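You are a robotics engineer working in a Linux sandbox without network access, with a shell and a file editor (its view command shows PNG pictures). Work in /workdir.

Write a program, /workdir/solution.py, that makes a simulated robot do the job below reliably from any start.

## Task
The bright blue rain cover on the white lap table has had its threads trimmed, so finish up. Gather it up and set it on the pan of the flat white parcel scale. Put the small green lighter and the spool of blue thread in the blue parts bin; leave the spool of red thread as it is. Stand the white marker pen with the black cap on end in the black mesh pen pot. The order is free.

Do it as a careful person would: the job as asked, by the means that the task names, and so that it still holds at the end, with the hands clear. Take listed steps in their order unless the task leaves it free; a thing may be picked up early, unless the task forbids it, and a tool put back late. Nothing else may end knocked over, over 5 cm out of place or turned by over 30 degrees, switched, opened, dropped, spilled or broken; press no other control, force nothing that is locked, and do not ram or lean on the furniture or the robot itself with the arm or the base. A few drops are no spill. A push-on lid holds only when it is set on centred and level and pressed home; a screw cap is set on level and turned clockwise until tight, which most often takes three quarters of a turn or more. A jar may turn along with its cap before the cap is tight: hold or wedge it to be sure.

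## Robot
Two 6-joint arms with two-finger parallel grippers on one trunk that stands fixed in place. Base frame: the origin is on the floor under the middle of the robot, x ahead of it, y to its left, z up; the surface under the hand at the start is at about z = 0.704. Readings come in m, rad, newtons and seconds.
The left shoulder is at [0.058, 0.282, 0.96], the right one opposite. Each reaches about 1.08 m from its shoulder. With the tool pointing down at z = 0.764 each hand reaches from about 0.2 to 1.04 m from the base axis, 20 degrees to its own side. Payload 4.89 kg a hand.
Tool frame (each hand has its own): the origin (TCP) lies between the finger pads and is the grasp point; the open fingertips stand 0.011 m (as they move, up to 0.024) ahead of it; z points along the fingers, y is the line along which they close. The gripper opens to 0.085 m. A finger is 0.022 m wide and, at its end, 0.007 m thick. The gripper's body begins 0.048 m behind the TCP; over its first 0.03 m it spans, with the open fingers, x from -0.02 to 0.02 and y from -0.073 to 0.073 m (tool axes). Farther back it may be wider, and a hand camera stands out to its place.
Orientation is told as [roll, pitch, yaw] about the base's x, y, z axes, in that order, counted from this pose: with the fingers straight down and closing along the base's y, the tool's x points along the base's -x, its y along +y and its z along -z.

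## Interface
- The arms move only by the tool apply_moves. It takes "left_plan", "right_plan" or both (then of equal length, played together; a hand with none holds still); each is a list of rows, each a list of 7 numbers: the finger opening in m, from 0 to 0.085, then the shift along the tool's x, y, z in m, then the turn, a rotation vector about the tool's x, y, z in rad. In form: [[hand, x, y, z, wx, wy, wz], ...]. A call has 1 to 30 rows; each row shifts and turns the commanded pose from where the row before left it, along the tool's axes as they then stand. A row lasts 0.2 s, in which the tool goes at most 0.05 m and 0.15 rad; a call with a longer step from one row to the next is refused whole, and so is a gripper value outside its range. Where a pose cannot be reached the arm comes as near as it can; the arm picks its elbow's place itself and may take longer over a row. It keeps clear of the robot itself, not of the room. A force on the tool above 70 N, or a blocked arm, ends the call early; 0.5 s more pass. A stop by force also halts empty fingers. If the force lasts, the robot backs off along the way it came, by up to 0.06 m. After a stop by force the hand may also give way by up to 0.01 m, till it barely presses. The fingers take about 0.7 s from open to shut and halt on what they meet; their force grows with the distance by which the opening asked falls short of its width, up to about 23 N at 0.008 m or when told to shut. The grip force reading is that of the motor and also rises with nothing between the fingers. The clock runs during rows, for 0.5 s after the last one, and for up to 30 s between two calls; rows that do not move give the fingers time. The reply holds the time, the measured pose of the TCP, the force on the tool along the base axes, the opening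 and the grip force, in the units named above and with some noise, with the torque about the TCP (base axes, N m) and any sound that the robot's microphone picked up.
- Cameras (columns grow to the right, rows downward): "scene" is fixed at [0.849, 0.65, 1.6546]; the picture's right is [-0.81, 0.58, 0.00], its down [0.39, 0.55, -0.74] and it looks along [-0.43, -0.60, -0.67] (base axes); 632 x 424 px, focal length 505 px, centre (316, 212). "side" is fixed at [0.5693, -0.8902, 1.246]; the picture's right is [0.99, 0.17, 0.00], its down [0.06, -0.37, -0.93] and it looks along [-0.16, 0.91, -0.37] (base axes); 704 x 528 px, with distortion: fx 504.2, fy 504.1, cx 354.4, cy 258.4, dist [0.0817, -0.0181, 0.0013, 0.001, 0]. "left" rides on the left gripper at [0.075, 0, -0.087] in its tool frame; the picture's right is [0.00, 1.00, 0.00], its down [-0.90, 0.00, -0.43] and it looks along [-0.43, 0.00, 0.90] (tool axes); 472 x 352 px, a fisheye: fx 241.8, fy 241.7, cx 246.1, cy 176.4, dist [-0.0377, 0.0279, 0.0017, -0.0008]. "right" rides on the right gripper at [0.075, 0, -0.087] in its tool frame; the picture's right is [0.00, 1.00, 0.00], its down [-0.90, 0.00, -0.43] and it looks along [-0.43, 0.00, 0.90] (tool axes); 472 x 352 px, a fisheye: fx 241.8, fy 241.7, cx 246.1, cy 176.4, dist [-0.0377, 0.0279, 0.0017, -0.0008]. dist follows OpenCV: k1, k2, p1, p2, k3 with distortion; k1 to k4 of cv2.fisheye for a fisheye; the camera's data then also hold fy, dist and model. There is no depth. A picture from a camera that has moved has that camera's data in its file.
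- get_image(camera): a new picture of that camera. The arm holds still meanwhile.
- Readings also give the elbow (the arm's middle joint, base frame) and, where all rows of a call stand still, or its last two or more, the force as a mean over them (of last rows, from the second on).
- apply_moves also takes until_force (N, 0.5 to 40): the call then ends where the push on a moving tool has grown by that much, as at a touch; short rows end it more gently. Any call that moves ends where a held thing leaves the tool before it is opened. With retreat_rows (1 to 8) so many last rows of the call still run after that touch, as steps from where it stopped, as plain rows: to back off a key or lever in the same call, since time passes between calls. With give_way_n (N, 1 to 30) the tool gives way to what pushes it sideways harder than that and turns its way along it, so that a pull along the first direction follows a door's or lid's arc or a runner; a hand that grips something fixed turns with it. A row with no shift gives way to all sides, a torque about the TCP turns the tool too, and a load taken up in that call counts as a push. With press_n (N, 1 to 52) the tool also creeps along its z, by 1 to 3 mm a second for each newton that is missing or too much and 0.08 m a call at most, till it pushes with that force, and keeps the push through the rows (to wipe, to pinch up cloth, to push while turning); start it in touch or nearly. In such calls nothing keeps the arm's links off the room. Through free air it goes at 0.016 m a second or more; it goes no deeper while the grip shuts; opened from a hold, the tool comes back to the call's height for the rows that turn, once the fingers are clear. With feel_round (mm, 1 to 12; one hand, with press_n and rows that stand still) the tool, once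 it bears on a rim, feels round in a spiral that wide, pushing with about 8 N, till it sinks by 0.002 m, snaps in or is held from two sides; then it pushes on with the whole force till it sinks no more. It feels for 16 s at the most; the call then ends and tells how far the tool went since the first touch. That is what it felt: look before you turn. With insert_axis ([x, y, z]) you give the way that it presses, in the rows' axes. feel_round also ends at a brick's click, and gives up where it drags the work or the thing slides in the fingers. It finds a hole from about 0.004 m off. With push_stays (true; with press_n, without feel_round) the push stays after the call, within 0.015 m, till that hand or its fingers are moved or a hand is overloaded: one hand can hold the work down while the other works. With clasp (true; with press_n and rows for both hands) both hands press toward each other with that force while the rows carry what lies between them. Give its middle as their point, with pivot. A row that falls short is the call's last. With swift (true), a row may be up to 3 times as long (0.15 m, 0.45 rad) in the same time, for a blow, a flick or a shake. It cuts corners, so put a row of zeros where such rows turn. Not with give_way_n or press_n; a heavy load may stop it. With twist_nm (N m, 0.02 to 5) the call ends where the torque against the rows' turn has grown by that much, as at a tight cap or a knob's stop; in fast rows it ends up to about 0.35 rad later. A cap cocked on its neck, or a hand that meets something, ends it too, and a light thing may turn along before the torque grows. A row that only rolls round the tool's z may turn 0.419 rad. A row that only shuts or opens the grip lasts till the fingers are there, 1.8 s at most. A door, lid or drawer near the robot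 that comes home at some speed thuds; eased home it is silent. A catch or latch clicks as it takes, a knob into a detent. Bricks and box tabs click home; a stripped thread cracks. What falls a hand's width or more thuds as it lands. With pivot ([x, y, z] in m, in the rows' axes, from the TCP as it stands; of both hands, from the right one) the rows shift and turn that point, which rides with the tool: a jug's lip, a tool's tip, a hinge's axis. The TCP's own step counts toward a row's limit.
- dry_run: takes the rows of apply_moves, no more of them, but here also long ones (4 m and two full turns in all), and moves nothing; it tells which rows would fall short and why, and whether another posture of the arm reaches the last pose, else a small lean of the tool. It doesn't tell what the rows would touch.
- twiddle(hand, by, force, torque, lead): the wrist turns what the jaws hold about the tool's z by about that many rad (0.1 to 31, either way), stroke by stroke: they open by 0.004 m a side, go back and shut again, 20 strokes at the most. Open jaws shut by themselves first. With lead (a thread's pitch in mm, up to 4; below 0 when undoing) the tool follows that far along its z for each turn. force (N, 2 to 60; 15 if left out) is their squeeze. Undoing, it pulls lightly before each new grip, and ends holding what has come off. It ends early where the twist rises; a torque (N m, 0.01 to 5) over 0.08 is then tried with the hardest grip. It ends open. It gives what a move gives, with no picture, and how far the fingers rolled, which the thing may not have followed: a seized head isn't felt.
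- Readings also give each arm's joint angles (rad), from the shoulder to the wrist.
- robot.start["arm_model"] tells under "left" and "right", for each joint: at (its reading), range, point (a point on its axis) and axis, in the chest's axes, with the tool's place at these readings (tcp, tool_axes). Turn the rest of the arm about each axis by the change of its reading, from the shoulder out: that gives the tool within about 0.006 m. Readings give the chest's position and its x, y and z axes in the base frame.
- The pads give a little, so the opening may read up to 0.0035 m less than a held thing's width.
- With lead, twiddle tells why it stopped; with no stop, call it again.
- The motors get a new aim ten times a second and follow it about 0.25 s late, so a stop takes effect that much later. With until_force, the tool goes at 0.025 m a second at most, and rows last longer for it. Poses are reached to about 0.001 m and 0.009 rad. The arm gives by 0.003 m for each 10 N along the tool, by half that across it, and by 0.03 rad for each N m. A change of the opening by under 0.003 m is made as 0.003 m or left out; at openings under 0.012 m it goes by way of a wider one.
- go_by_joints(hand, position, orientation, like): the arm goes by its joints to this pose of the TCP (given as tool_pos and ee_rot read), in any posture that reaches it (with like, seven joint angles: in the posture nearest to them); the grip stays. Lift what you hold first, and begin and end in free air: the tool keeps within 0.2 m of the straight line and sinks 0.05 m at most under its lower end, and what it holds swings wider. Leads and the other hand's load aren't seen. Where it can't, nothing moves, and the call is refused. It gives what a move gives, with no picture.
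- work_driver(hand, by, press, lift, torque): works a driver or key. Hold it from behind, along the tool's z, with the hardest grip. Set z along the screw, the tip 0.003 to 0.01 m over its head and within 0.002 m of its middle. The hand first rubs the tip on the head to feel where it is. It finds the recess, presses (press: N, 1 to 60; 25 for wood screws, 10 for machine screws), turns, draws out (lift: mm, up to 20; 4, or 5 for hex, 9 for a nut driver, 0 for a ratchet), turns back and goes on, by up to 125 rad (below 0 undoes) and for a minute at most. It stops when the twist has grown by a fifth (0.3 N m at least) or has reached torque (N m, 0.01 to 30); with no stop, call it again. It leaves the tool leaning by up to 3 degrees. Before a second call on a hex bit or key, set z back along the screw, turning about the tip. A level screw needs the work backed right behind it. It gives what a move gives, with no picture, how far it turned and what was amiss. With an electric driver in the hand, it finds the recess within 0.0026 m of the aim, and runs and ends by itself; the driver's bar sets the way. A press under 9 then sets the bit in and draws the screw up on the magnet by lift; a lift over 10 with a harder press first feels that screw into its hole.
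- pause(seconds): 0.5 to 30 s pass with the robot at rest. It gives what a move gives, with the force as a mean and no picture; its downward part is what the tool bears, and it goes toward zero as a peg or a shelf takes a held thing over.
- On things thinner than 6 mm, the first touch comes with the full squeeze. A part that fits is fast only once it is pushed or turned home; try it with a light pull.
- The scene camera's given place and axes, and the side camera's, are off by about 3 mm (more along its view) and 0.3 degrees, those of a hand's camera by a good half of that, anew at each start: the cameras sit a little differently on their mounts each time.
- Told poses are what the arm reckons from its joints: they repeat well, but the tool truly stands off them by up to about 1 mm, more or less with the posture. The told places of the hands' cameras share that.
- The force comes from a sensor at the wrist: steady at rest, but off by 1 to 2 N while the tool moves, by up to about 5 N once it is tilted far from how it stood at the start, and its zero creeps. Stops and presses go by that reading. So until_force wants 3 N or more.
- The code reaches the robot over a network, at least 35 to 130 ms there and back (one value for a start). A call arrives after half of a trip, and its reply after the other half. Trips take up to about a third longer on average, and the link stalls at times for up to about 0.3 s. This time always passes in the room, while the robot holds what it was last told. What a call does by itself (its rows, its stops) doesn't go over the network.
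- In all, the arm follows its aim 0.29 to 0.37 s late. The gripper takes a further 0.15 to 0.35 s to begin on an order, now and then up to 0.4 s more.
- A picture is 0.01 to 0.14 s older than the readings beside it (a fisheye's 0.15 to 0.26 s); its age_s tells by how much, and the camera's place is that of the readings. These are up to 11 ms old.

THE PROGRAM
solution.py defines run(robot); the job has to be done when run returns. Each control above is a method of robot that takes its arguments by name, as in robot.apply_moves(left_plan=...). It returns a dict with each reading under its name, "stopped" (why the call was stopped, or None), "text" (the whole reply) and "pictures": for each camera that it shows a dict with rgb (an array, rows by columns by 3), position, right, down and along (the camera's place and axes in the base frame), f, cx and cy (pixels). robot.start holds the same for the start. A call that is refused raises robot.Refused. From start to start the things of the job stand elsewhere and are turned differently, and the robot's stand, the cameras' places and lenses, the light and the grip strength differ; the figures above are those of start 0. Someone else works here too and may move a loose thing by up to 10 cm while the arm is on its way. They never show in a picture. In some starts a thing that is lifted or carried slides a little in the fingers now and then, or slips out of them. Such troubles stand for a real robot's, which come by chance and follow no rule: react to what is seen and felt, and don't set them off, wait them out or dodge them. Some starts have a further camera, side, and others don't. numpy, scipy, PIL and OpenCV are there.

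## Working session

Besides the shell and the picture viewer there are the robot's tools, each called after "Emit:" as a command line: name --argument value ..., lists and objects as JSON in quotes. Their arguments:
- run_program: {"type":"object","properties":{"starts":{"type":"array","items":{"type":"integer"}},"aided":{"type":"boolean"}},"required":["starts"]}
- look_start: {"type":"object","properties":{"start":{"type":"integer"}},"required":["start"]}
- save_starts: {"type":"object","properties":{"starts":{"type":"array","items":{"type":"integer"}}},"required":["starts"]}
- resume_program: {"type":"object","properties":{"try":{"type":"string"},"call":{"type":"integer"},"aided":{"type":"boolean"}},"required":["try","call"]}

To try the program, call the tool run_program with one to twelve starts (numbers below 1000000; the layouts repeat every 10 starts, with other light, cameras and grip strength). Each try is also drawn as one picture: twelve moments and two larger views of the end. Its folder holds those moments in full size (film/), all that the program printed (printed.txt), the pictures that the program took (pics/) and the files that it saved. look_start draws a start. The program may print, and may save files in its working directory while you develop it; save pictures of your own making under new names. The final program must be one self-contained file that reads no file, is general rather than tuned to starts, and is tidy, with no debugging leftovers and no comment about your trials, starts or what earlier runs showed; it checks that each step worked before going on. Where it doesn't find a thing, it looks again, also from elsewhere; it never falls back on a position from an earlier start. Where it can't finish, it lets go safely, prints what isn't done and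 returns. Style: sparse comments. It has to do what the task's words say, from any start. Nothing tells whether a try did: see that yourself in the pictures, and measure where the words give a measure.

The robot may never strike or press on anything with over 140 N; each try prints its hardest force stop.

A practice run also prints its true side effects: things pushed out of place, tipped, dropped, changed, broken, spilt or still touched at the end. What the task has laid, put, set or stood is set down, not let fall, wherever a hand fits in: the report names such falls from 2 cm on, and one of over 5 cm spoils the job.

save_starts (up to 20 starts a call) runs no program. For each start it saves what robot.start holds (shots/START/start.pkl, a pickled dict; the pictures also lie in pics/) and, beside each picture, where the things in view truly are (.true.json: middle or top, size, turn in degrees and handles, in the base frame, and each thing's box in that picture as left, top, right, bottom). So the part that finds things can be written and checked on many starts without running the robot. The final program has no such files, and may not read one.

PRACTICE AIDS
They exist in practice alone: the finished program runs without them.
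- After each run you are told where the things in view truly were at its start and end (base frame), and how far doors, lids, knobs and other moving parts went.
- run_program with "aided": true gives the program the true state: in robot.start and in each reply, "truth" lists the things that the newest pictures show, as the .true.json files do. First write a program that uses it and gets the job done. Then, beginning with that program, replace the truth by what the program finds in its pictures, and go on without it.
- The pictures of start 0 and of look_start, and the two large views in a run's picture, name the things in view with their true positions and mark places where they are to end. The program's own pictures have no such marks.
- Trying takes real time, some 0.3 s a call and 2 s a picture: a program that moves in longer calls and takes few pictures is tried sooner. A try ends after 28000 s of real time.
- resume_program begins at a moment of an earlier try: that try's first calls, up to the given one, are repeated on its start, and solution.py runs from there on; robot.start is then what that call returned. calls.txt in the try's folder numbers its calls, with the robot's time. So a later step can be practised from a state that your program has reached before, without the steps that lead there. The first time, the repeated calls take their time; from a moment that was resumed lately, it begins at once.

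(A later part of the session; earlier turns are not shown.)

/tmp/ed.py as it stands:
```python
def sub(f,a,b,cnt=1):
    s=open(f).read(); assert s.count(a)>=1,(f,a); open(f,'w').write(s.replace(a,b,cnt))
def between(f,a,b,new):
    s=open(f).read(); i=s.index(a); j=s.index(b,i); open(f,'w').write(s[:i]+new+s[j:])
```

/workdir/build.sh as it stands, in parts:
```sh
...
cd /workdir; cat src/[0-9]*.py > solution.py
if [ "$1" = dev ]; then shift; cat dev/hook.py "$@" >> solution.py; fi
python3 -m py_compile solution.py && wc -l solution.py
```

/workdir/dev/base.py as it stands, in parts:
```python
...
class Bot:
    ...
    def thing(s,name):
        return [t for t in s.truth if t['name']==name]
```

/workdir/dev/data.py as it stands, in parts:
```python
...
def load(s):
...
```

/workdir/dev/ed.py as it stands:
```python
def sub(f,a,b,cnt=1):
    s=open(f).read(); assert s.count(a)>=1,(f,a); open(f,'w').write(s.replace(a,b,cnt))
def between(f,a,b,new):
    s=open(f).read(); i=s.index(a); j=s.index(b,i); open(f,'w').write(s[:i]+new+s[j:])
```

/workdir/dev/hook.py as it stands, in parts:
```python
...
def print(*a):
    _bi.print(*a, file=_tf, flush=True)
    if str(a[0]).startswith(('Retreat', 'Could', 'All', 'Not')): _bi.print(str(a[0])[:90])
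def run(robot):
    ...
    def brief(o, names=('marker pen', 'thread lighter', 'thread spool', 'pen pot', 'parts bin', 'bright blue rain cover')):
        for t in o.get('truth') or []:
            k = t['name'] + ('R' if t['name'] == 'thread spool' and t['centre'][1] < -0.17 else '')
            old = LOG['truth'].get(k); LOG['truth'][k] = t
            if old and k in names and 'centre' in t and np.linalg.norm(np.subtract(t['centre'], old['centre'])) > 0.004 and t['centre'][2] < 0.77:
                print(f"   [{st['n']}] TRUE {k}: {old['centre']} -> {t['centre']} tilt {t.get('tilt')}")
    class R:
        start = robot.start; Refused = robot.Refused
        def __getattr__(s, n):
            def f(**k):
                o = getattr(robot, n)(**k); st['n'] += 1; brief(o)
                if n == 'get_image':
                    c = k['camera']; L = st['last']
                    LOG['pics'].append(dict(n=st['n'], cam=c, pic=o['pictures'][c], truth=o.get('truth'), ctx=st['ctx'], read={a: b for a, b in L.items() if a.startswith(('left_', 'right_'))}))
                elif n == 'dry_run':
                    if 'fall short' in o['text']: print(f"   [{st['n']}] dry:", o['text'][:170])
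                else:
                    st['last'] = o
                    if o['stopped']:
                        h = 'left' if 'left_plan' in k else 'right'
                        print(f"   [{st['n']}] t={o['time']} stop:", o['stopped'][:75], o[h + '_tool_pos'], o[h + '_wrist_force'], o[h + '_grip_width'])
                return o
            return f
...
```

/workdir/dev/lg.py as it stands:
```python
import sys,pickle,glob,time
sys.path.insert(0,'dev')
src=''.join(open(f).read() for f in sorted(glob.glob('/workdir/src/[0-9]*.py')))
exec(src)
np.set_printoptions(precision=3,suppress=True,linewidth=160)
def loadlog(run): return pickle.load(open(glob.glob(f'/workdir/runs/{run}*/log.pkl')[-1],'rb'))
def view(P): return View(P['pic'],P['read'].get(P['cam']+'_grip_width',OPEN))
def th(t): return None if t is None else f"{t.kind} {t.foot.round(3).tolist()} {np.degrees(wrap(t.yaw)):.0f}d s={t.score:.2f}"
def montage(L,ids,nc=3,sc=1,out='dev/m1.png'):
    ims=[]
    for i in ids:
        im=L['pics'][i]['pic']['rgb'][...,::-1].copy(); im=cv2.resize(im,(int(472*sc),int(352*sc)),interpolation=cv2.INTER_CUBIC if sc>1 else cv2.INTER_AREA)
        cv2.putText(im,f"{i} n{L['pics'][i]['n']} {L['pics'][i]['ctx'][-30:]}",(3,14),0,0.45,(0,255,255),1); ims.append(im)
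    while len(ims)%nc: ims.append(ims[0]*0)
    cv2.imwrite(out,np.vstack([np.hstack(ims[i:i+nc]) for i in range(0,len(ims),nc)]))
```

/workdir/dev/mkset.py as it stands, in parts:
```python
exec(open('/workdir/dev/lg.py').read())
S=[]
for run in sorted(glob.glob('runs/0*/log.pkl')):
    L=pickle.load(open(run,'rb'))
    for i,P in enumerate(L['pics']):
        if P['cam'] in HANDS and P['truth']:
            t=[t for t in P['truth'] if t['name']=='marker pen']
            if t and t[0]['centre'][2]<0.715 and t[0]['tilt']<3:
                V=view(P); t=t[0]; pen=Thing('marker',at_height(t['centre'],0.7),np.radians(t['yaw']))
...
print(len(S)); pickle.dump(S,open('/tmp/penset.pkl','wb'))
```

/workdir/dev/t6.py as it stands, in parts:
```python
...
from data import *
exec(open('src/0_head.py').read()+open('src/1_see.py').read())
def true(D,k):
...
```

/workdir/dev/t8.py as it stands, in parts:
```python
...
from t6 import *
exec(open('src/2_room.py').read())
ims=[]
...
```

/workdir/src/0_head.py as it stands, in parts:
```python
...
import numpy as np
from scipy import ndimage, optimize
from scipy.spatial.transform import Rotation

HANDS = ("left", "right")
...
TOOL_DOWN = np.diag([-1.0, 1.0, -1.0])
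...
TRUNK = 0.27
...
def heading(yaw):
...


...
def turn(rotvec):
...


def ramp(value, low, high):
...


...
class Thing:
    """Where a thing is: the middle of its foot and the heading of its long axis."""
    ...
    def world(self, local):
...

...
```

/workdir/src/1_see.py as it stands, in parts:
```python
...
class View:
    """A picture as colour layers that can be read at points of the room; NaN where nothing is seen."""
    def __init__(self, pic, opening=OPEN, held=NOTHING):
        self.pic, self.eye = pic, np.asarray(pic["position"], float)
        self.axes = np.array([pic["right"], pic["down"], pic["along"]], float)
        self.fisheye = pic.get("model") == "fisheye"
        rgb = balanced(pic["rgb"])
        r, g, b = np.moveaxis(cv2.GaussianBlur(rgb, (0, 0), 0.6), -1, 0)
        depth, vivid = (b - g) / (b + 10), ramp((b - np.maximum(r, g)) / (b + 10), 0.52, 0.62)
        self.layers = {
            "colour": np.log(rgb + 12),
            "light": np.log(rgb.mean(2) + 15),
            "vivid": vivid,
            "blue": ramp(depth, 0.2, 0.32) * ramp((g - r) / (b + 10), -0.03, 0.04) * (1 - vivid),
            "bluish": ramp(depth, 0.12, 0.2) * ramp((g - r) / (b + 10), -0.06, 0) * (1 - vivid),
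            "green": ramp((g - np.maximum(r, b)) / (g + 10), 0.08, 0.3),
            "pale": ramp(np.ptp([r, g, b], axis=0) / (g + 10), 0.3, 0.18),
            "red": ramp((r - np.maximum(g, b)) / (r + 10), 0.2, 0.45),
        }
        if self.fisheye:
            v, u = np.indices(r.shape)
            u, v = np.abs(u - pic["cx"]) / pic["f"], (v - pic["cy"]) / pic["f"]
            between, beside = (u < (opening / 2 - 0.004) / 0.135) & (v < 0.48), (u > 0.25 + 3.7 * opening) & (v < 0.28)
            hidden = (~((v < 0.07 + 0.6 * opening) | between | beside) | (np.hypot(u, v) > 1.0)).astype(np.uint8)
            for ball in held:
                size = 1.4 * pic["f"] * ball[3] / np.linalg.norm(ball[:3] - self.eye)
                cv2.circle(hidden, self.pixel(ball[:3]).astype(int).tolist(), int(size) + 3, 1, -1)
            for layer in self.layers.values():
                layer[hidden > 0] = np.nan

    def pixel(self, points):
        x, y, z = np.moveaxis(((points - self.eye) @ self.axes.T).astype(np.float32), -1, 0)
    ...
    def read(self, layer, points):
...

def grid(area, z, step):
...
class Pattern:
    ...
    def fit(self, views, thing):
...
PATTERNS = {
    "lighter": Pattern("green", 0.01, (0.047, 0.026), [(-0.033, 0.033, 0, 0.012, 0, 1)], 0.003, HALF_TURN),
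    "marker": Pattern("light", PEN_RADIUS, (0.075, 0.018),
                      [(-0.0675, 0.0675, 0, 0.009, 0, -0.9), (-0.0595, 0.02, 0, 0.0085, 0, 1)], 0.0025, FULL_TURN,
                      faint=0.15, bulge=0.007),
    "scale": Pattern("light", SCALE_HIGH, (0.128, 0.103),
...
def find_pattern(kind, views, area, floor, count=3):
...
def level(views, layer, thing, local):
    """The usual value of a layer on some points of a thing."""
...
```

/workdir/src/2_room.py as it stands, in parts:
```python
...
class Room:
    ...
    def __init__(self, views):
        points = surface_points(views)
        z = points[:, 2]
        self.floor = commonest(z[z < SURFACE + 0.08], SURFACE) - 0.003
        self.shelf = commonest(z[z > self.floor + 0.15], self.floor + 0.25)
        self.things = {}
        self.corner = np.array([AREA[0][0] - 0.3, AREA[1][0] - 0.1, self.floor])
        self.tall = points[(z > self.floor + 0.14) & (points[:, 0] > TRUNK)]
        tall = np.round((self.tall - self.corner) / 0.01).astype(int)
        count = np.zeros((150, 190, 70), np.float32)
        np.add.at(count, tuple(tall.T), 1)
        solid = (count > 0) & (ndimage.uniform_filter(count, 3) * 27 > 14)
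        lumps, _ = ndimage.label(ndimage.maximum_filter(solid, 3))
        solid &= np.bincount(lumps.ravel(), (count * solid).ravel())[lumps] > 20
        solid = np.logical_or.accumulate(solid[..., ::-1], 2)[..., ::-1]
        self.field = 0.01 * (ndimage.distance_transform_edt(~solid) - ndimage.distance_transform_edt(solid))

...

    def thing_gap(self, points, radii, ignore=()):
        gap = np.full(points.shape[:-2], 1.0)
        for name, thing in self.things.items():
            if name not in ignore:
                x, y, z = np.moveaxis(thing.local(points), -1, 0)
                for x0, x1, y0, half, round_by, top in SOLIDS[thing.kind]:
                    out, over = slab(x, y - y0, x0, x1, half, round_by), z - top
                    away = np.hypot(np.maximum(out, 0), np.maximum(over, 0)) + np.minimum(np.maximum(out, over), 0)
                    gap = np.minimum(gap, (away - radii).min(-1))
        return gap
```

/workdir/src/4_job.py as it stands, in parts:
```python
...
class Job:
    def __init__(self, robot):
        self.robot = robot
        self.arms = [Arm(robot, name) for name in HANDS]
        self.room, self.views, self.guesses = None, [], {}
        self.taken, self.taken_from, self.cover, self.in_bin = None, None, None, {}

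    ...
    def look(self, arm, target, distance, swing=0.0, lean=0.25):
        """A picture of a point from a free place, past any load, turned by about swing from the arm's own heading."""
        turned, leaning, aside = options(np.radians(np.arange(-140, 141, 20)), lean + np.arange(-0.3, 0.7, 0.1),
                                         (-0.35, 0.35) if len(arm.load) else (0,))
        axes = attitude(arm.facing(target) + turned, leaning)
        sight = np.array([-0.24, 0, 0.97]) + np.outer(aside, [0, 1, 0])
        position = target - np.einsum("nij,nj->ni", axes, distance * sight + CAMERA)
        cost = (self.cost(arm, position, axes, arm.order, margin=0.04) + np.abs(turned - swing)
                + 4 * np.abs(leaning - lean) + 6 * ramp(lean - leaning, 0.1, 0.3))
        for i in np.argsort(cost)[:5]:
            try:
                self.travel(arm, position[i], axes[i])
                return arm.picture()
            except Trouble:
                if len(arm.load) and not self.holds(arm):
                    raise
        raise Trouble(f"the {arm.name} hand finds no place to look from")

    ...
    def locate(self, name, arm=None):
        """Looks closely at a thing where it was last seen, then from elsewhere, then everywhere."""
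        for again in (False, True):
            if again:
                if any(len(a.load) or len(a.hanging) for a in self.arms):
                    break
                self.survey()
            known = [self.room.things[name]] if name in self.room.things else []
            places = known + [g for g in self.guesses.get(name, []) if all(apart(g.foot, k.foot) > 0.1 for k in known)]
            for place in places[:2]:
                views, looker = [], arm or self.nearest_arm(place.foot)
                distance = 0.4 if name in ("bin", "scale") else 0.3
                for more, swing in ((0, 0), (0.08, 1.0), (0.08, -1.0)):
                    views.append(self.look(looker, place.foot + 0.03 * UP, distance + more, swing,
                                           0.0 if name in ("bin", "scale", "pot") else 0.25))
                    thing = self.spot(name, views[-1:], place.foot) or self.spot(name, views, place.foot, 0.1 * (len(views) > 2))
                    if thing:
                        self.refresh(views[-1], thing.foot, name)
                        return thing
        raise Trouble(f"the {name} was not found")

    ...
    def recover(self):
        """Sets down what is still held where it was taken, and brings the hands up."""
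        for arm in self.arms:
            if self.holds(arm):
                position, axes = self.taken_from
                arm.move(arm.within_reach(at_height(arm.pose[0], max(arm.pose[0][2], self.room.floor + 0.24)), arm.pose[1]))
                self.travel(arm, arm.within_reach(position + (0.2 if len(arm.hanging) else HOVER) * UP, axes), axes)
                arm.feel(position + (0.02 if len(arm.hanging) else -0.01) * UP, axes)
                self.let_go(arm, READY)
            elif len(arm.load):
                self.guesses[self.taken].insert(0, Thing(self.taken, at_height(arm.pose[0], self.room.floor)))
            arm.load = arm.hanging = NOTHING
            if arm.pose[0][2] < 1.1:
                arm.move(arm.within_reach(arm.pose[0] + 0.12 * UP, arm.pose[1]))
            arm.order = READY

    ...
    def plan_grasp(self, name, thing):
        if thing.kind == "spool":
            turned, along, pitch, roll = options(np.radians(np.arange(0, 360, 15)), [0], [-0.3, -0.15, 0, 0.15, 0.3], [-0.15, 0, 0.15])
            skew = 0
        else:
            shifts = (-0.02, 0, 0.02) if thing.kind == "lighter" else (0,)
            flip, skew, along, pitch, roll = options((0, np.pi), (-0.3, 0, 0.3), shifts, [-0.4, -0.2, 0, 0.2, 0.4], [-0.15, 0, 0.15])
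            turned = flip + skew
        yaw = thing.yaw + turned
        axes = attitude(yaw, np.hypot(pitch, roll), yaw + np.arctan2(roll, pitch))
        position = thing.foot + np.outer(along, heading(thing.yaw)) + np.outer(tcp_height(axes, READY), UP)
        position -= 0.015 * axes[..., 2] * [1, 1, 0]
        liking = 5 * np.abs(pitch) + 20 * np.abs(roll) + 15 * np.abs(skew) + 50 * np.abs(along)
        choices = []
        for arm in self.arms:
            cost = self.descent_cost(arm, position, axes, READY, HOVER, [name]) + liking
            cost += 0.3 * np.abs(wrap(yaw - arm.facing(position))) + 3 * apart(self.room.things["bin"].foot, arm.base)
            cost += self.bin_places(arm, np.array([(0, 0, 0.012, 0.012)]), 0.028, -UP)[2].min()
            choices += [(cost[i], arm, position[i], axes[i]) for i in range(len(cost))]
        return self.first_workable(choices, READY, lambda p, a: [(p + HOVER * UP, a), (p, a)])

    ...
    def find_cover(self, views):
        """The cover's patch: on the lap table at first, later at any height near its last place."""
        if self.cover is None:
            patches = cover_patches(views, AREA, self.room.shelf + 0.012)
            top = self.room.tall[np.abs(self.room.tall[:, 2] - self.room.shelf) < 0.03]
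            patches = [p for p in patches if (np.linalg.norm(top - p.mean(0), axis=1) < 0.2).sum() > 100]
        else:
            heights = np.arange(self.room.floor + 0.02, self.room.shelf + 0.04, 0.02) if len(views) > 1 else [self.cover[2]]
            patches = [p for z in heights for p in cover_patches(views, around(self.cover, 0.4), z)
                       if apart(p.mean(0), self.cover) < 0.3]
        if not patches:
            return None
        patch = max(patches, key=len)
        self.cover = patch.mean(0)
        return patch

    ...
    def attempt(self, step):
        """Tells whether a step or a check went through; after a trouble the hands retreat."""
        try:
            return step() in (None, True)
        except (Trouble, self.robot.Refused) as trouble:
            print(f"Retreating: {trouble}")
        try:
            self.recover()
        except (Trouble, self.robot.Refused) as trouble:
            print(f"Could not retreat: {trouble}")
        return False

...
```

View /workdir/dev/m1.png

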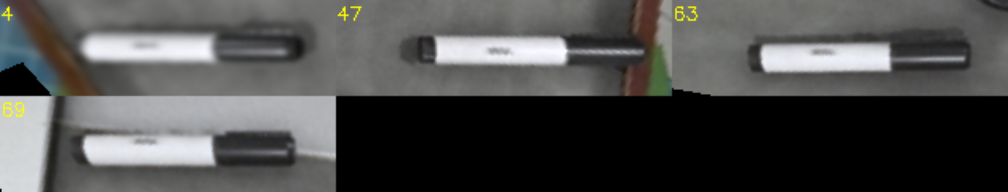

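```bash
cd /workdir && sed -i "s/t\[0\]\['tilt'\]<3/t[0]['tilt']<9/" dev/mkset.py && python3 dev/mkset.py && cat > dev/t13.py <<'EOF'
exec(open('/workdir/dev/lg.py').read())
S=pickle.load(open('/tmp/penset.pkl','rb'))
for k,s in enumerate(S):
    V=[View(s['pic'],s['w'])]; T=Thing('marker',*s['pen']); pen=PATTERNS['marker'].fit(V,T)
    def light(x0,x1,y=0.0): return level(V,'light',pen,[(x,y,PEN_RADIUS) for x in np.linspace(x0,x1,9)])
    def dk(x0,x1): return np.mean([light(x0,x1,y) for y in(-0.015,0.015)])-np.median([light(x0,x1,y) for y in np.linspace(-0.006,0.006,5)])
    barrel,cap=light(-0.052,0.013),light(0.027,0.06); tail=min(light(x,x) for x in np.arange(-0.072,-0.057,0.002)); sides=max(light(-0.052,0.013,y) for y in(-0.016,0.016))
    r=[pen.score,dk(0.032,0.06),dk(-0.1,-0.074),barrel-cap,barrel-tail,barrel-sides]
    if r[1]-r[2]<0.4 or r[3]<0.7 or r[4]<0.5 or r[5]<0.2: print(k,s['run'],s['i'],np.round(r,2))
EOF
python3 dev/t13.py
```

```text
72
0 006_start30/ 33 [0.78 0.34 0.11 1.03 1.   0.74]
1 006_start30/ 34 [0.87 0.6  0.29 1.34 1.18 0.73]
2 006_start30/ 35 [0.84 0.49 0.2  1.33 1.28 0.7 ]
3 006_start30/ 40 [0.74 0.27 0.15 0.8  1.02 0.71]
4 006_start30/ 42 [0.74 0.17 0.15 0.89 0.99 0.73]
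5 006_start30/ 43 [0.82 0.54 0.14 1.46 0.89 0.66]
7 006_start30/ 51 [0.85 0.49 0.12 1.45 1.12 0.68]
8 006_start30/ 66 [0.78 0.36 0.11 0.93 0.96 0.69]
9 006_start30/ 67 [0.85 0.6  0.27 1.33 1.26 0.72]
10 006_start30/ 72 [0.74 0.27 0.14 0.81 1.   0.71]
11 006_start30/ 74 [0.74 0.14 0.01 0.91 0.99 0.73]
12 006_start30/ 89 [0.77 0.33 0.15 1.   1.01 0.73]
13 006_start30/ 90 [0.84 0.53 0.28 1.34 1.35 0.71]
14 006_start30/ 95 [0.73 0.22 0.11 0.8  0.98 0.71]
15 006_start30/ 97 [0.74 0.16 0.01 0.86 1.02 0.71]
16 006_start30/ 112 [0.77 0.33 0.15 1.   1.01 0.74]
17 006_start30/ 117 [0.73 0.21 0.12 0.85 0.99 0.72]
18 006_start30/ 119 [0.74 0.14 0.03 0.91 1.03 0.74]
19 008_start31/ 24 [0.76 0.34 0.01 1.36 1.23 0.82]
20 008_start31/ 25 [0.77 0.32 0.02 1.41 1.18 0.8 ]
21 008_start31/ 26 [0.79 0.27 0.   1.21 1.97 0.83]
22 008_start31/ 27 [0.77 0.33 0.03 1.41 1.21 0.78]
23 008_start31/ 28 [ 0.79  0.26 -0.    1.17  1.89  0.81]
25 008_start32/ 25 [0.84 0.38 0.   1.35 0.75 0.8 ]
29 008_start34/ 29 [ 0.81  0.17 -0.18  1.07  1.18  0.75]
33 008_start34/ 40 [ 0.8   0.18 -0.2   0.97  1.31  0.8 ]
35 008_start34/ 49 [ 0.82  0.28 -0.1   1.29  1.4   0.71]
39 010_start110 42 [0.77 0.35 0.2  0.87 1.09 0.74]
40 010_start110 43 [0.77 0.34 0.15 1.   1.   0.71]
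41 010_start110 44 [0.85 0.56 0.3  1.37 1.23 0.72]
42 010_start111 46 [0.8  0.35 0.   0.72 1.44 0.79]
43 010_start111 47 [ 0.79  0.28 -0.    1.19  2.03  0.82]
47 010_start113 43 [0.79 0.23 0.03 0.4  1.57 0.78]
48 010_start113 44 [0.83 0.21 0.01 1.45 1.32 0.72]
49 010_start113 45 [0.79 0.23 0.05 0.74 1.28 0.8 ]
52 010_start114 44 [ 0.82  0.2  -0.18  1.27  1.28  0.72]
60 010_start118 42 [ 0.86  0.32 -0.08  1.03  0.36  0.83]
61 010_start118 43 [ 0.86  0.27 -0.05  1.07  0.43  0.88]
62 010_start118 44 [ 0.85  0.17 -0.18  1.42  0.78  0.78]
63 010_start119 42 [0.83 0.26 0.05 1.08 1.22 0.75]
64 010_start119 43 [0.87 0.33 0.05 1.08 1.18 0.79]
65 010_start119 44 [0.85 0.46 0.07 1.46 1.7  0.78]
66 010_start119 45 [0.86 0.3  0.05 1.17 1.14 0.74]
67 010_start119 46 [0.84 0.3  0.04 1.34 1.17 0.74]
68 010_start119 47 [0.85 0.28 0.04 1.45 1.86 0.7 ]
```

```bash
cd /workdir && python3 - <<'EOF'
exec(open('/workdir/dev/lg.py').read())
L=loadlog('010_start117')
for i in (45,46,47,49): print([t for t in L['pics'][i]['truth'] if t['name']=='marker pen'])
EOF
sed -i "s/ and t\[0\]\['tilt'\]<9//" dev/mkset.py && python3 dev/mkset.py && cat > dev/t13.py <<'EOF'
exec(open('/workdir/dev/lg.py').read())
S=pickle.load(open('/tmp/penset.pkl','rb')); R=[]; ims=[]
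for k,s in enumerate(S):
    V=[View(s['pic'],s['w'])]; T=Thing('marker',*s['pen']); pen=PATTERNS['marker'].fit(V,T); flip=PATTERNS['marker'].fit(V,Thing("marker", pen.world([-0.04, 0, 0]), pen.yaw + np.pi))
    def ev(pen):
        def light(x0,x1,y=0.0): return level(V,'light',pen,[(x,y,PEN_RADIUS) for x in np.linspace(x0,x1,9)])
        e=[light(0.032,0.06,s*0.016)-min(light(0.032,0.06,s*y) for y in(0.004,0.006,0.008)) for s in(-1,1)]
        p=np.array([light(0.032,0.06,y) for y in np.arange(-0.016,0.0161,0.002)])
        return [np.mean(np.clip(e,0,0.4)),min(e),np.ptp(p[3:-3]-np.linspace(p[0],p[-1],len(p))[3:-3])]
    r=[pen.score,flip.score,*ev(pen),*ev(flip)]; R.append(r)
    if r[2]-r[5]<0.15:
        print(k,s['run'],s['i'],np.round(r,2))
        im=V[0].read('colour',T.world(grid([(-0.12,0.09),(-0.03,0.03)],0.009,0.001))).transpose(1,0,2); im=np.nan_to_num(np.exp(im)-12).clip(0,255).astype(np.uint8)[...,::-1].copy()
        cv2.putText(im,str(k),(0,12),0,0.4,(0,255,255)); ims.append(im)
print(np.percentile(R,[0,5,50,95,100],axis=0).round(2))
ims=ims[:30]
while len(ims)%3: ims.append(ims[0]*0)
cv2.imwrite('dev/m1.png',cv2.resize(np.vstack([np.hstack(ims[i:i+3]) for i in range(0,len(ims),3)]),None,fx=1.6,fy=1.6))
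EOF
python3 dev/t13.py
```

```text
[{'name': 'marker pen', 'centre': [0.423, -0.115, 0.708], 'size': [0.135, 0.02, 0.018], 'yaw': 13.0, 'tilt': 36, 'foot_top_z': [0.695, 0.722]}]
[{'name': 'marker pen', 'centre': [0.423, -0.115, 0.708], 'size': [0.135, 0.02, 0.018], 'yaw': 13.0, 'tilt': 36, 'foot_top_z': [0.695, 0.722]}]
[{'name': 'marker pen', 'centre': [0.423, -0.115, 0.708], 'size': [0.135, 0.02, 0.018], 'yaw': 13.0, 'tilt': 36, 'foot_top_z': [0.695, 0.722]}]
[{'name': 'marker pen', 'centre': [0.423, -0.115, 0.708], 'size': [0.135, 0.02, 0.018], 'yaw': 13.0, 'tilt': 36, 'foot_top_z': [0.695, 0.722]}]
111
1 006_start30/ 34 [0.87 0.79 0.4  0.77 0.72 0.25 0.22 0.31]
2 006_start30/ 35 [0.84 0.75 0.4  0.74 0.74 0.36 0.32 0.38]
9 006_start30/ 67 [0.85 0.77 0.4  0.69 0.83 0.37 0.33 0.38]
13 006_start30/ 90 [0.84 0.76 0.4  0.75 0.71 0.37 0.33 0.34]
49 010_start110 44 [0.85 0.77 0.4  0.7  0.72 0.29 0.23 0.32]
69 010_start117 46 [ 0.8   0.68  0.2  -0.02  0.74  0.1   0.07  0.11]
70 010_start117 47 [ 0.68  0.71  0.19 -0.17  0.78  0.13  0.07  0.13]
72 010_start117 49 [0.8  0.7  0.24 0.09 0.45 0.09 0.05 0.11]
73 010_start117 50 [ 0.69  0.71  0.2  -0.14  0.88  0.13  0.05  0.13]
74 010_start117 57 [0.78 0.6  0.23 0.07 0.54 0.09 0.06 0.07]
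75 010_start117 61 [ 0.78  0.67  0.2  -0.04  1.1   0.09  0.05  0.1 ]
79 010_start117 65 [0.8  0.69 0.21 0.01 0.66 0.09 0.06 0.11]
80 010_start117 66 [ 0.68  0.72  0.14 -0.19  0.74  0.12  0.06  0.13]
82 010_start117 68 [0.8  0.7  0.24 0.08 0.49 0.09 0.06 0.1 ]
83 010_start117 69 [ 0.69  0.71  0.17 -0.15  0.86  0.13  0.06  0.14]
85 010_start117 71 [0.8  0.7  0.23 0.06 0.52 0.09 0.06 0.11]
86 010_start117 72 [ 0.69  0.71  0.18 -0.22  0.77  0.14  0.07  0.13]
87 010_start117 73 [ 0.78  0.67  0.2  -0.02  1.14  0.08  0.05  0.09]
91 010_start117 77 [0.81 0.7  0.24 0.08 0.48 0.09 0.06 0.12]
92 010_start117 78 [ 0.69  0.72  0.12 -0.12  0.77  0.11  0.04  0.11]
95 010_start117 81 [ 0.69  0.71  0.14 -0.16  0.72  0.13  0.08  0.14]
97 010_start117 83 [0.8  0.7  0.23 0.07 0.49 0.1  0.07 0.11]
98 010_start117 84 [ 0.69  0.72  0.19 -0.18  0.8   0.13  0.06  0.12]
101 010_start118 44 [0.85 0.59 0.29 0.17 0.86 0.2  0.02 0.21]
108 010_start119 48 [0.8  0.46 0.4  0.69 0.87 0.26 0.12 0.24]
109 010_start119 49 [0.85 0.47 0.4  0.66 0.73 0.27 0.26 0.27]
[[ 0.68  0.37  0.12 -0.22  0.34  0.   -0.36  0.02]
 [ 0.69  0.41  0.19 -0.15  0.42  0.   -0.19  0.03]
 [ 0.8   0.69  0.4   0.46  0.74  0.07  0.04  0.1 ]
 [ 0.86  0.76  0.4   0.87  1.1   0.26  0.2   0.34]
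 [ 0.88  0.79  0.4   1.06  1.23  0.37  0.33  0.43]]
```

View /workdir/dev/m1.png

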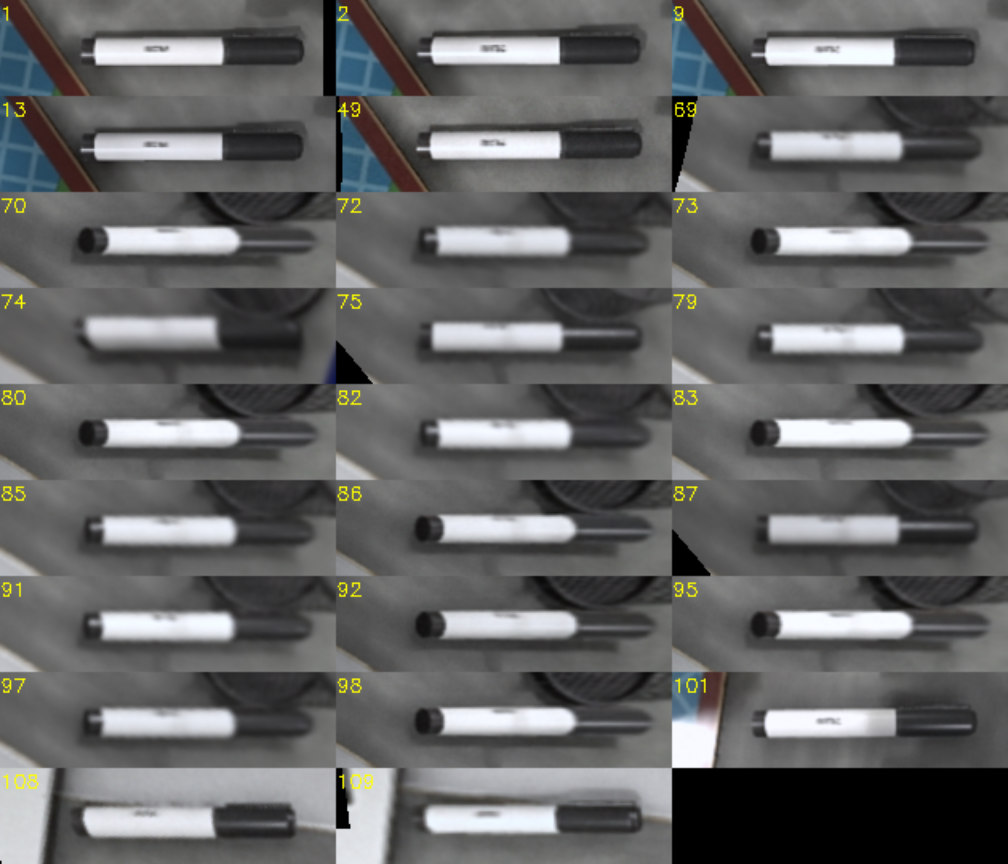

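```bash
cd /workdir && cat > /tmp/e4.py <<'EOF'
import sys; sys.path.insert(0,'dev')
from ed import *
f='src/1_see.py'
between(f,'def find_marker(','def cover_patches','''def prove_marker(views, pen):
    """A white barrel, lighter than what lies on both sides, between a black tail and a long, glossy cap."""
    def light(x0, x1, y=0.0):
        return level(views, "light", pen, [(x, y, PEN_RADIUS) for x in np.linspace(x0, x1, 9)])

    def streaks(x0, x1):
        across = np.array([light(x0, x1, y) for y in np.linspace(-0.016, 0.016, 17)])
        return np.ptp(across - np.linspace(across[0], across[-1], 17))

    barrel, cap = light(-0.052, 0.013), min(light(0.027, 0.06, y) for y in (-0.005, 0, 0.005))
    tail = min(light(x, x) for x in np.arange(-0.072, -0.057, 0.002))
    sides = max(light(-0.052, 0.013, y) for y in (-0.016, 0.016))
    proof = min(ramp(barrel - cap, 0.3, 0.6), ramp(barrel - tail, 0.1, 0.35), ramp(barrel - sides, 0.04, 0.2))
    pen.score *= (0.6 + 0.4 * proof * (tail > 0)) * (0.82 + 0.18 * ramp(streaks(0.032, 0.06) - streaks(-0.1, -0.072), -0.3, 0.3))
    return pen


def find_marker(views, area, floor):
    """Each barrel is tried with the cap at either end, and counts for less where that stays in doubt."""
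    found = []
    for pen in find_pattern("marker", views, area, floor, 5):
        ways = pen, Thing("marker", pen.world([-0.04, 0, 0]), pen.yaw + np.pi)
        worse, pen = sorted((prove_marker(views, PATTERNS["marker"].fit(views, way)) for way in ways), key=lambda t: t.score)
        pen.score = min(pen.score, 0.51 + 1.5 * (pen.score - worse.score))
        found.append(pen)
    return found


''')
EOF
python3 /tmp/e4.py; time python3 dev/t12.py
```

```text
102 010_start119 42 rker/locate:pot 0.83 0.72 [0.04 0.07 0.29]
111 wrong 0 true [0.653 0.666 0.805] other [0.377 0.598 0.723]
err [[-4.423 -2.84  -0.447  2.054  4.267]
 [-1.75  -0.389  1.147  5.026  6.566]]
real	0m49.129s
user	0m49.041s
sys	0m0.232s
```

```bash
cd /workdir && cat > /tmp/e5.py <<'EOF'
import sys; sys.path.insert(0,'dev')
from ed import *
f='src/1_see.py'
sub(f,'''                layer[hidden > 0] = np.nan
''','''                layer[hidden > 0] = np.nan
            self.layers["hand"] = np.log(rgb.mean(2) + 15)
''')
EOF
python3 /tmp/e5.py; cat > dev/t14.py <<'EOF'
exec(open('/workdir/dev/lg.py').read())
import os
if not os.path.exists('/tmp/held.pkl'):
  S=[]
  for run in sorted(glob.glob('runs/0*/log.pkl')):
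    L=pickle.load(open(run,'rb')); last=None
    for i,P in enumerate(L['pics']):
        h=P['cam']; t=[t for t in P['truth'] or [] if t['name']=='marker pen']
        if not t or h not in HANDS: continue
        t=t[0]; ax=Rotation.from_euler("xyz",P['read'][h+'_ee_rot']).as_matrix()@TOOL_DOWN; p=np.array(P['read'][h+'_tool_pos'])
        if P['ctx'].endswith('approach:marker'): last=heading(np.radians(t['yaw']))@ax
        if 'stand_marker' in P['ctx'] and 0.01<P['read'][h+'_grip_width']<0.025 and last is not None:
            S.append(dict(run=run[5:17],i=i,pic=P['pic'],pose=(p,ax),c=(np.array(t['centre'])-p)@ax,a=last,ctx=P['ctx']))
  pickle.dump(S,open('/tmp/held.pkl','wb'))
S=pickle.load(open('/tmp/held.pkl','rb'))
def scores(view,pose,centre,along,mode):
    position,axes=pose; eye=(view.eye-position)@axes
    angle,side,_=np.moveaxis(grid([(-1.0,0.25),(-0.14,0.141)],0,0.01),-1,0)
    rays=np.stack([np.sin(angle),side,np.cos(angle)],-1); rays/=np.linalg.norm(rays,axis=-1,keepdims=True)
    light=view.read('hand',view.eye+rays@axes.T); ok=np.isfinite(light).all(1); light,rays=light[ok],rays[ok]
    pivot=centre-along*centre[0]/along[0]
    def score(pitch,slide):
        R=turn([0,pitch,0]); a=R@along; o=eye-pivot-R@(centre-pivot)-slide*a
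        ra,oa=rays@a,o@a; A=1-ra**2; B=rays@o-ra*oa; C=o@o-oa**2-PEN_RADIUS**2
        D=B*B-A*C; root=np.sqrt(np.maximum(D,0)); s1,s2=(oa+ra*(-B+s*root)/A for s in(-1,1))
        hit=(D>0)&(np.minimum(s1,s2)<PEN_HALF)&(np.maximum(s1,s2)>-PEN_HALF)
        m=hit*np.where((s1>-0.0595)&(s1<0.02),1,-0.6); l=light
        if mode: m,l=m-mode*m.mean(1,keepdims=True),l-mode*l.mean(1,keepdims=True)
        return np.corrcoef(m.ravel(),l.ravel())[0,1]
    P,D=np.arange(-1.2,1.21,0.04),np.arange(-0.02,0.021,0.004)
    return P,D,np.nan_to_num([[score(p,d) for d in D] for p in P])
for s in S:
    if 'let_go' in s['ctx']: continue
    V=View(s['pic']); out=[]
    for mode in (0,0.7,1):
        P,D,Z=scores(V,s['pose'],s['c'],s['a'],mode); i,j=np.unravel_index(Z.argmax(),Z.shape)
        out.append(f"{P[i]:+.2f} {D[j]*1000:+3.0f} s={Z.max():.2f} near {Z[np.abs(P)<0.1].max():.2f} far {Z[np.abs(P)>0.22].max():.2f}")
    print(s['run'][-4:],s['c'][[0,2]].round(3),' | '.join(out))
EOF
time python3 dev/t14.py 2>&1 | grep -v Warn
```

```text
  c /= stddev[:, None]
  c /= stddev[None, :]
t31/ [-0.03   0.038] +0.00  +0 s=0.37 near 0.37 far 0.28 | -0.80 +16 s=0.54 near 0.53 far 0.54 | -1.20 +20 s=0.60 near 0.55 far 0.60
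t32/ [-0.04   0.028] +0.04  +0 s=0.52 near 0.52 far 0.43 | +0.04  +0 s=0.64 near 0.64 far 0.62 | -1.04 +12 s=0.66 near 0.65 far 0.66
t34/ [0.04  0.035] -0.04  +0 s=0.58 near 0.58 far 0.58 | +0.04  -4 s=0.52 near 0.52 far 0.50 | +0.04  -4 s=0.51 near 0.51 far 0.49
t37/ [0.03  0.045] -0.08  -4 s=0.65 near 0.65 far 0.63 | -0.12  -8 s=0.47 near 0.46 far 0.45 | -0.80 -16 s=0.44 near 0.43 far 0.44
t110 [0.043 0.027] +0.64 -20 s=0.74 near 0.71 far 0.74 | -0.04  +0 s=0.55 near 0.55 far 0.50 | -0.04  +0 s=0.51 near 0.51 far 0.46
t111 [-0.038  0.043] +0.00  +8 s=0.27 near 0.27 far 0.22 | -0.84 +16 s=0.42 near 0.31 far 0.42 | -0.76 +12 s=0.46 near 0.33 far 0.46
t112 [0.031 0.048] +1.20 -20 s=0.61 near 0.55 far 0.61 | -0.04  +0 s=0.41 near 0.41 far 0.39 | -0.04  +0 s=0.38 near 0.38 far 0.37
t113 [0.043 0.027] +0.36  -8 s=0.71 near 0.67 far 0.71 | +0.32  -8 s=0.50 near 0.46 far 0.50 | +0.32  -8 s=0.46 near 0.42 far 0.46
t114 [0.032 0.047] -0.04  +0 s=0.52 near 0.52 far 0.48 | +0.08  -4 s=0.47 near 0.47 far 0.44 | +0.08  -4 s=0.47 near 0.47 far 0.46
t115 [0.03  0.046] +1.16 -20 s=0.71 near 0.60 far 0.71 | -0.04  -4 s=0.49 near 0.49 far 0.45 | -0.04  -4 s=0.48 near 0.48 far 0.43
t116 [0.042 0.035] +0.80 -20 s=0.68 near 0.64 far 0.68 | -0.08  +0 s=0.44 near 0.44 far 0.40 | -0.08  +0 s=0.41 near 0.41 far 0.37
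t118 [0.042 0.027] +0.68 +20 s=0.67 near 0.64 far 0.67 | +0.12  +0 s=0.46 near 0.45 far 0.44 | -0.40 -20 s=0.47 near 0.44 far 0.47
t119 [-0.039  0.043] -0.64  +8 s=0.29 near 0.26 far 0.29 | -0.68  +8 s=0.47 near 0.28 far 0.47 | -0.68  +8 s=0.49 near 0.29 far 0.49
real	0m4.817s
user	0m4.774s
sys	0m0.193s
```

```bash
cd /workdir && python3 - <<'EOF'
s=open('dev/t14.py').read()
s=s[:s.index('def scores')]+'''
def scores(view,pose,centre,along,mode):
    position,axes=pose; eye=(view.eye-position)@axes
    pivot=centre-along*centre[0]/along[0]
    P,D=np.arange(-1.2,1.21,0.03),np.arange(-0.021,0.022,0.003)
    pitch,slide=np.array(list(product(P,D))).T
    R=turn(np.outer(pitch,[0,1,0])); a=R@along; c=pivot+R@(centre-pivot)+slide[:,None]*a
    n=eye-c-a*((eye-c)*a).sum(1,keepdims=True); n/=np.linalg.norm(n,axis=1,keepdims=True)
    def light(x0,x1,y=0.0):
        p=(c+n*np.sqrt(max(PEN_RADIUS**2-y*y,0))+[0,y,0])[:,None]+np.linspace(x0,x1,8)[:,None]*a[:,None]
        return view.read('hand',position+p@axes.T)
    def band(x0,x1): return np.median([light(x0,x1,y) for y in(-0.005,0,0.005)],0)
    tail=band(-0.058,-0.053).mean(1)-band(-0.066,-0.061).mean(1); cap=band(0.013,0.0185).mean(1)-band(0.0215,0.027).mean(1)
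    whole=np.nanmin(band(-0.055,0.015),1)-np.nanmedian(band(0.025,0.06),1)
    t=np.clip([tail,cap,whole],-1,1); z=np.nanmean(t,0)-0.1*np.isnan(t).sum(0)
    if mode:
        e=[np.nanmean(np.clip(np.abs(light(-0.055,0.015,s*0.0065)-light(-0.055,0.015,s*0.0105))-np.abs(light(-0.055,0.015,s*0.0105)-light(-0.055,0.015,s*0.014)),-0.4,0.4),1) for s in(-1,1)]
        z=z+mode*np.mean(e,0)
    return P,D,np.nan_to_num(z).reshape(len(P),-1)
import warnings; warnings.simplefilter('ignore')
for s in S:
    V=View(s['pic']); out=[]
    for mode in (0,1):
        P,D,Z=scores(V,s['pose'],s['c'],s['a'],mode); i,j=np.unravel_index(Z.argmax(),Z.shape)
        out.append(f"{P[i]:+.2f} {D[j]*1000:+3.0f} s={Z.max():.2f} near {Z[np.abs(P)<0.1].max():.2f} far {Z[np.abs(P)>0.22].max():.2f}")
    print(s['run'][-4:],s['ctx'][-3:],s['c'][[0,2]].round(3),' | '.join(out))
'''
open('dev/t14.py','w').write(s)
EOF
python3 dev/t14.py
```

```text
t31/ pot [-0.03   0.038] -0.81 +15 s=0.93 near 0.88 far 0.93 | +0.00  -3 s=1.07 near 1.07 far 0.92
t32/ pot [-0.04   0.028] +0.00  -3 s=1.00 near 1.00 far 0.81 | +0.00  -3 s=0.97 near 0.97 far 0.87
t34/ pot [0.04  0.035] -0.18  +3 s=0.97 near 0.92 far 0.96 | +0.39  -0 s=1.00 near 0.84 far 1.00
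t37/ pot [0.03  0.045] -0.06  -3 s=1.00 near 1.00 far 0.75 | -0.03  -0 s=1.10 near 1.10 far 0.89
t110 pot [0.043 0.027] -0.06  -0 s=1.00 near 1.00 far 0.90 | +0.00  -0 s=1.35 near 1.35 far 1.08
t110 _go [0.043 0.027] -0.03  -3 s=0.97 near 0.97 far 0.87 | +0.18  -6 s=1.15 near 1.13 far 0.99
t111 pot [-0.038  0.043] -0.81 +15 s=0.95 near 0.87 far 0.95 | -0.78 +18 s=1.08 near 0.85 far 1.08
t111 _go [-0.038  0.043] +0.00  +3 s=0.58 near 0.58 far 0.34 | +0.00  +3 s=0.54 near 0.54 far 0.47
t112 pot [0.031 0.048] -0.03  -0 s=1.00 near 1.00 far 0.90 | +0.00  +3 s=1.18 near 1.18 far 0.99
t112 _go [0.029 0.049] -0.15  -9 s=0.84 near 0.69 far 0.74 | +0.60 -12 s=0.80 near 0.55 far 0.80
t113 pot [0.043 0.027] -0.03  -0 s=1.00 near 1.00 far 0.90 | +0.60 -18 s=1.18 near 0.83 far 1.18
t113 _go [0.043 0.026] +0.51 -18 s=0.83 near 0.81 far 0.83 | +0.54 -18 s=0.88 near 0.78 far 0.88
t114 pot [0.032 0.047] -0.03  -0 s=0.94 near 0.94 far 0.82 | -0.03  -0 s=0.94 near 0.94 far 0.90
t114 _go [0.032 0.047] +0.69  -3 s=0.71 near 0.67 far 0.71 | +0.66  -3 s=0.77 near 0.73 far 0.77
t115 pot [0.03  0.046] -0.06  -3 s=1.00 near 1.00 far 0.90 | +0.00  -0 s=1.24 near 1.24 far 0.98
t115 _go [0.03  0.044] -0.12 -12 s=0.88 near 0.86 far 0.63 | -0.12 -12 s=1.02 near 0.88 far 0.69
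t116 pot [0.042 0.035] -0.09  -0 s=1.00 near 1.00 far 0.90 | +0.60 -12 s=1.09 near 0.97 far 1.09
t116 _go [0.041 0.035] -0.12  -3 s=0.90 near 0.87 far 0.80 | -0.12  -6 s=0.93 near 0.88 far 0.89
t118 pot [0.042 0.027] -0.12  -0 s=1.00 near 1.00 far 1.00 | +0.24  -0 s=1.15 near 1.14 far 1.15
t118 _go [0.043 0.026] +0.09  -0 s=0.57 near 0.57 far 0.49 | +0.09  -0 s=0.67 near 0.67 far 0.55
t119 pot [-0.039  0.043] -0.72 +12 s=1.00 near 0.62 far 1.00 | -0.72 +12 s=1.09 near 0.51 far 1.09
t119 _go [-0.039  0.042] +0.03  -6 s=0.52 near 0.52 far 0.32 | +0.03  -3 s=0.41 near 0.41 far 0.39
```

```bash
cd /workdir && cat > /tmp/e6.py <<'EOF'
import sys; sys.path.insert(0,'dev')
from ed import *
sub('src/1_see.py','''            self.layers["hand"] = np.log(rgb.mean(2) + 15)
''','')
sub('src/0_head.py','from scipy import ndimage, optimize\n','from scipy import ndimage, optimize\nfrom scipy.spatial import ConvexHull\n')
f='src/2_room.py'
sub(f,'''        self.tall = points[(z > self.floor + 0.14) & (points[:, 0] > TRUNK)]
        tall = np.round((self.tall - self.corner) / 0.01).astype(int)
''','''        self.table = points[(np.abs(z - self.shelf) < 0.03) & (points[:, 0] > TRUNK)]
        tall = np.round((points[(z > self.floor + 0.14) & (points[:, 0] > TRUNK)] - self.corner) / 0.01).astype(int)
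''')
sub(f,'''    def thing_gap(''','''    def overhang(self, points):
        """How far points lie outside the stretch of bench between the things that stand on it."""
        feet = [thing.foot + 0.03 * heading(yaw) for thing in self.things.values() for yaw in np.arange(6.0)]
        edges = ConvexHull(np.vstack(feet + [np.median(self.table, 0)])[:, :2]).equations
        return (points[:, :2] @ edges[:, :2].T + edges[:, 2]).max(1)

    def thing_gap(''')
f='src/4_job.py'
sub(f,'''            top = self.room.tall[np.abs(self.room.tall[:, 2] - self.room.shelf) < 0.03]
            patches = [p for p in patches if (np.linalg.norm(top - p.mean(0), axis=1) < 0.2).sum() > 100]
''','''            patches = [p for p in patches if (np.linalg.norm(self.room.table - p.mean(0), axis=1) < 0.2).sum() > 100]
''')
sub(f,'''        for i in np.argsort(cost)[:5]:
''','''        if len(arm.load):
            cost += 8 * ramp(self.room.overhang(position + axes @ arm.load[:, :3].mean(0)), -0.08, 0.08)
        for i in np.argsort(cost)[:5]:
''')
sub(f,'''                for more, swing in ((0, 0), (0.08, 1.0), (0.08, -1.0)):
''','''                for more, swing in zip((0, 0.08, 0.08), np.roll((0, 1.0, -1.0), self.setbacks)):
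''')
sub(f,'''        self.room, self.views, self.guesses = None, [], {}
''','''        self.room, self.views, self.guesses, self.setbacks = None, [], {}, 0
''')
sub(f,'''            print(f"Retreating: {trouble}")
''','''            print(f"Retreating: {trouble}")
            self.setbacks += 1
''')
sub(f,'liking = 5 * np.abs(pitch) +','liking = 5 * np.abs(pitch + 0.25) +')
s=open('dev/hook.py').read()
s=s.replace("st['n'] += 1; brief(o)","st['n'] += 1; brief(o); inhand(o)")
s=s.replace("    class R:\n","""    def inhand(o):
        J = st.get('job')
        if not J or 'left_tool_pos' not in o: return
        for a in J.arms:
            if not len(a.load): st[a.name] = None; continue
            nm = {'lighter': 'thread lighter', 'spool': 'thread spool', 'marker': 'marker pen'}[J.taken]
            p = np.array(o[a.name + '_tool_pos']); ax = Rotation.from_euler('xyz', o[a.name + '_ee_rot']).as_matrix() @ TOOL_DOWN
            for t in o.get('truth') or []:
                if t['name'] == nm and np.linalg.norm(t['centre'] - p) < 0.09 and o[a.name + '_grip_width'] > 0.008 and a.order == 0:
                    c = (t['centre'] - p) @ ax; old = st.get(a.name); old = a.load[:, :3].mean(0) if old is None else old
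                    if np.linalg.norm(c - old) > (0.003 if st.get(a.name) is not None else 0.012): print(f"   [{st['n']}] INHAND {nm} {old.round(3)} -> {c.round(3)} {st['ctx'][-20:]}")
                    st[a.name] = c
    j0 = Job.__init__
    def j1(s, r): j0(s, r); st['job'] = s
    Job.__init__ = j1
    class R:
""")
open('dev/hook.py','w').write(s)
EOF
python3 /tmp/e6.py && ./build.sh dev && cat > dev/rep.sh <<'EOF'
#!/bin/bash
for d in /workdir/runs/$1*; do echo "== $(basename $d) $(tail -1 $d/trace.txt)"; grep -h 'Retreat\|Could not\|left the\|False\|INHAND' $d/trace.txt | sed 's/; the commanded[^[]*/ /;s/stop: stopped in//' | cut -c1-130 | uniq -c | head -${2:-10}; done
EOF
chmod +x dev/rep.sh
```

```text
1392 solution.py
```

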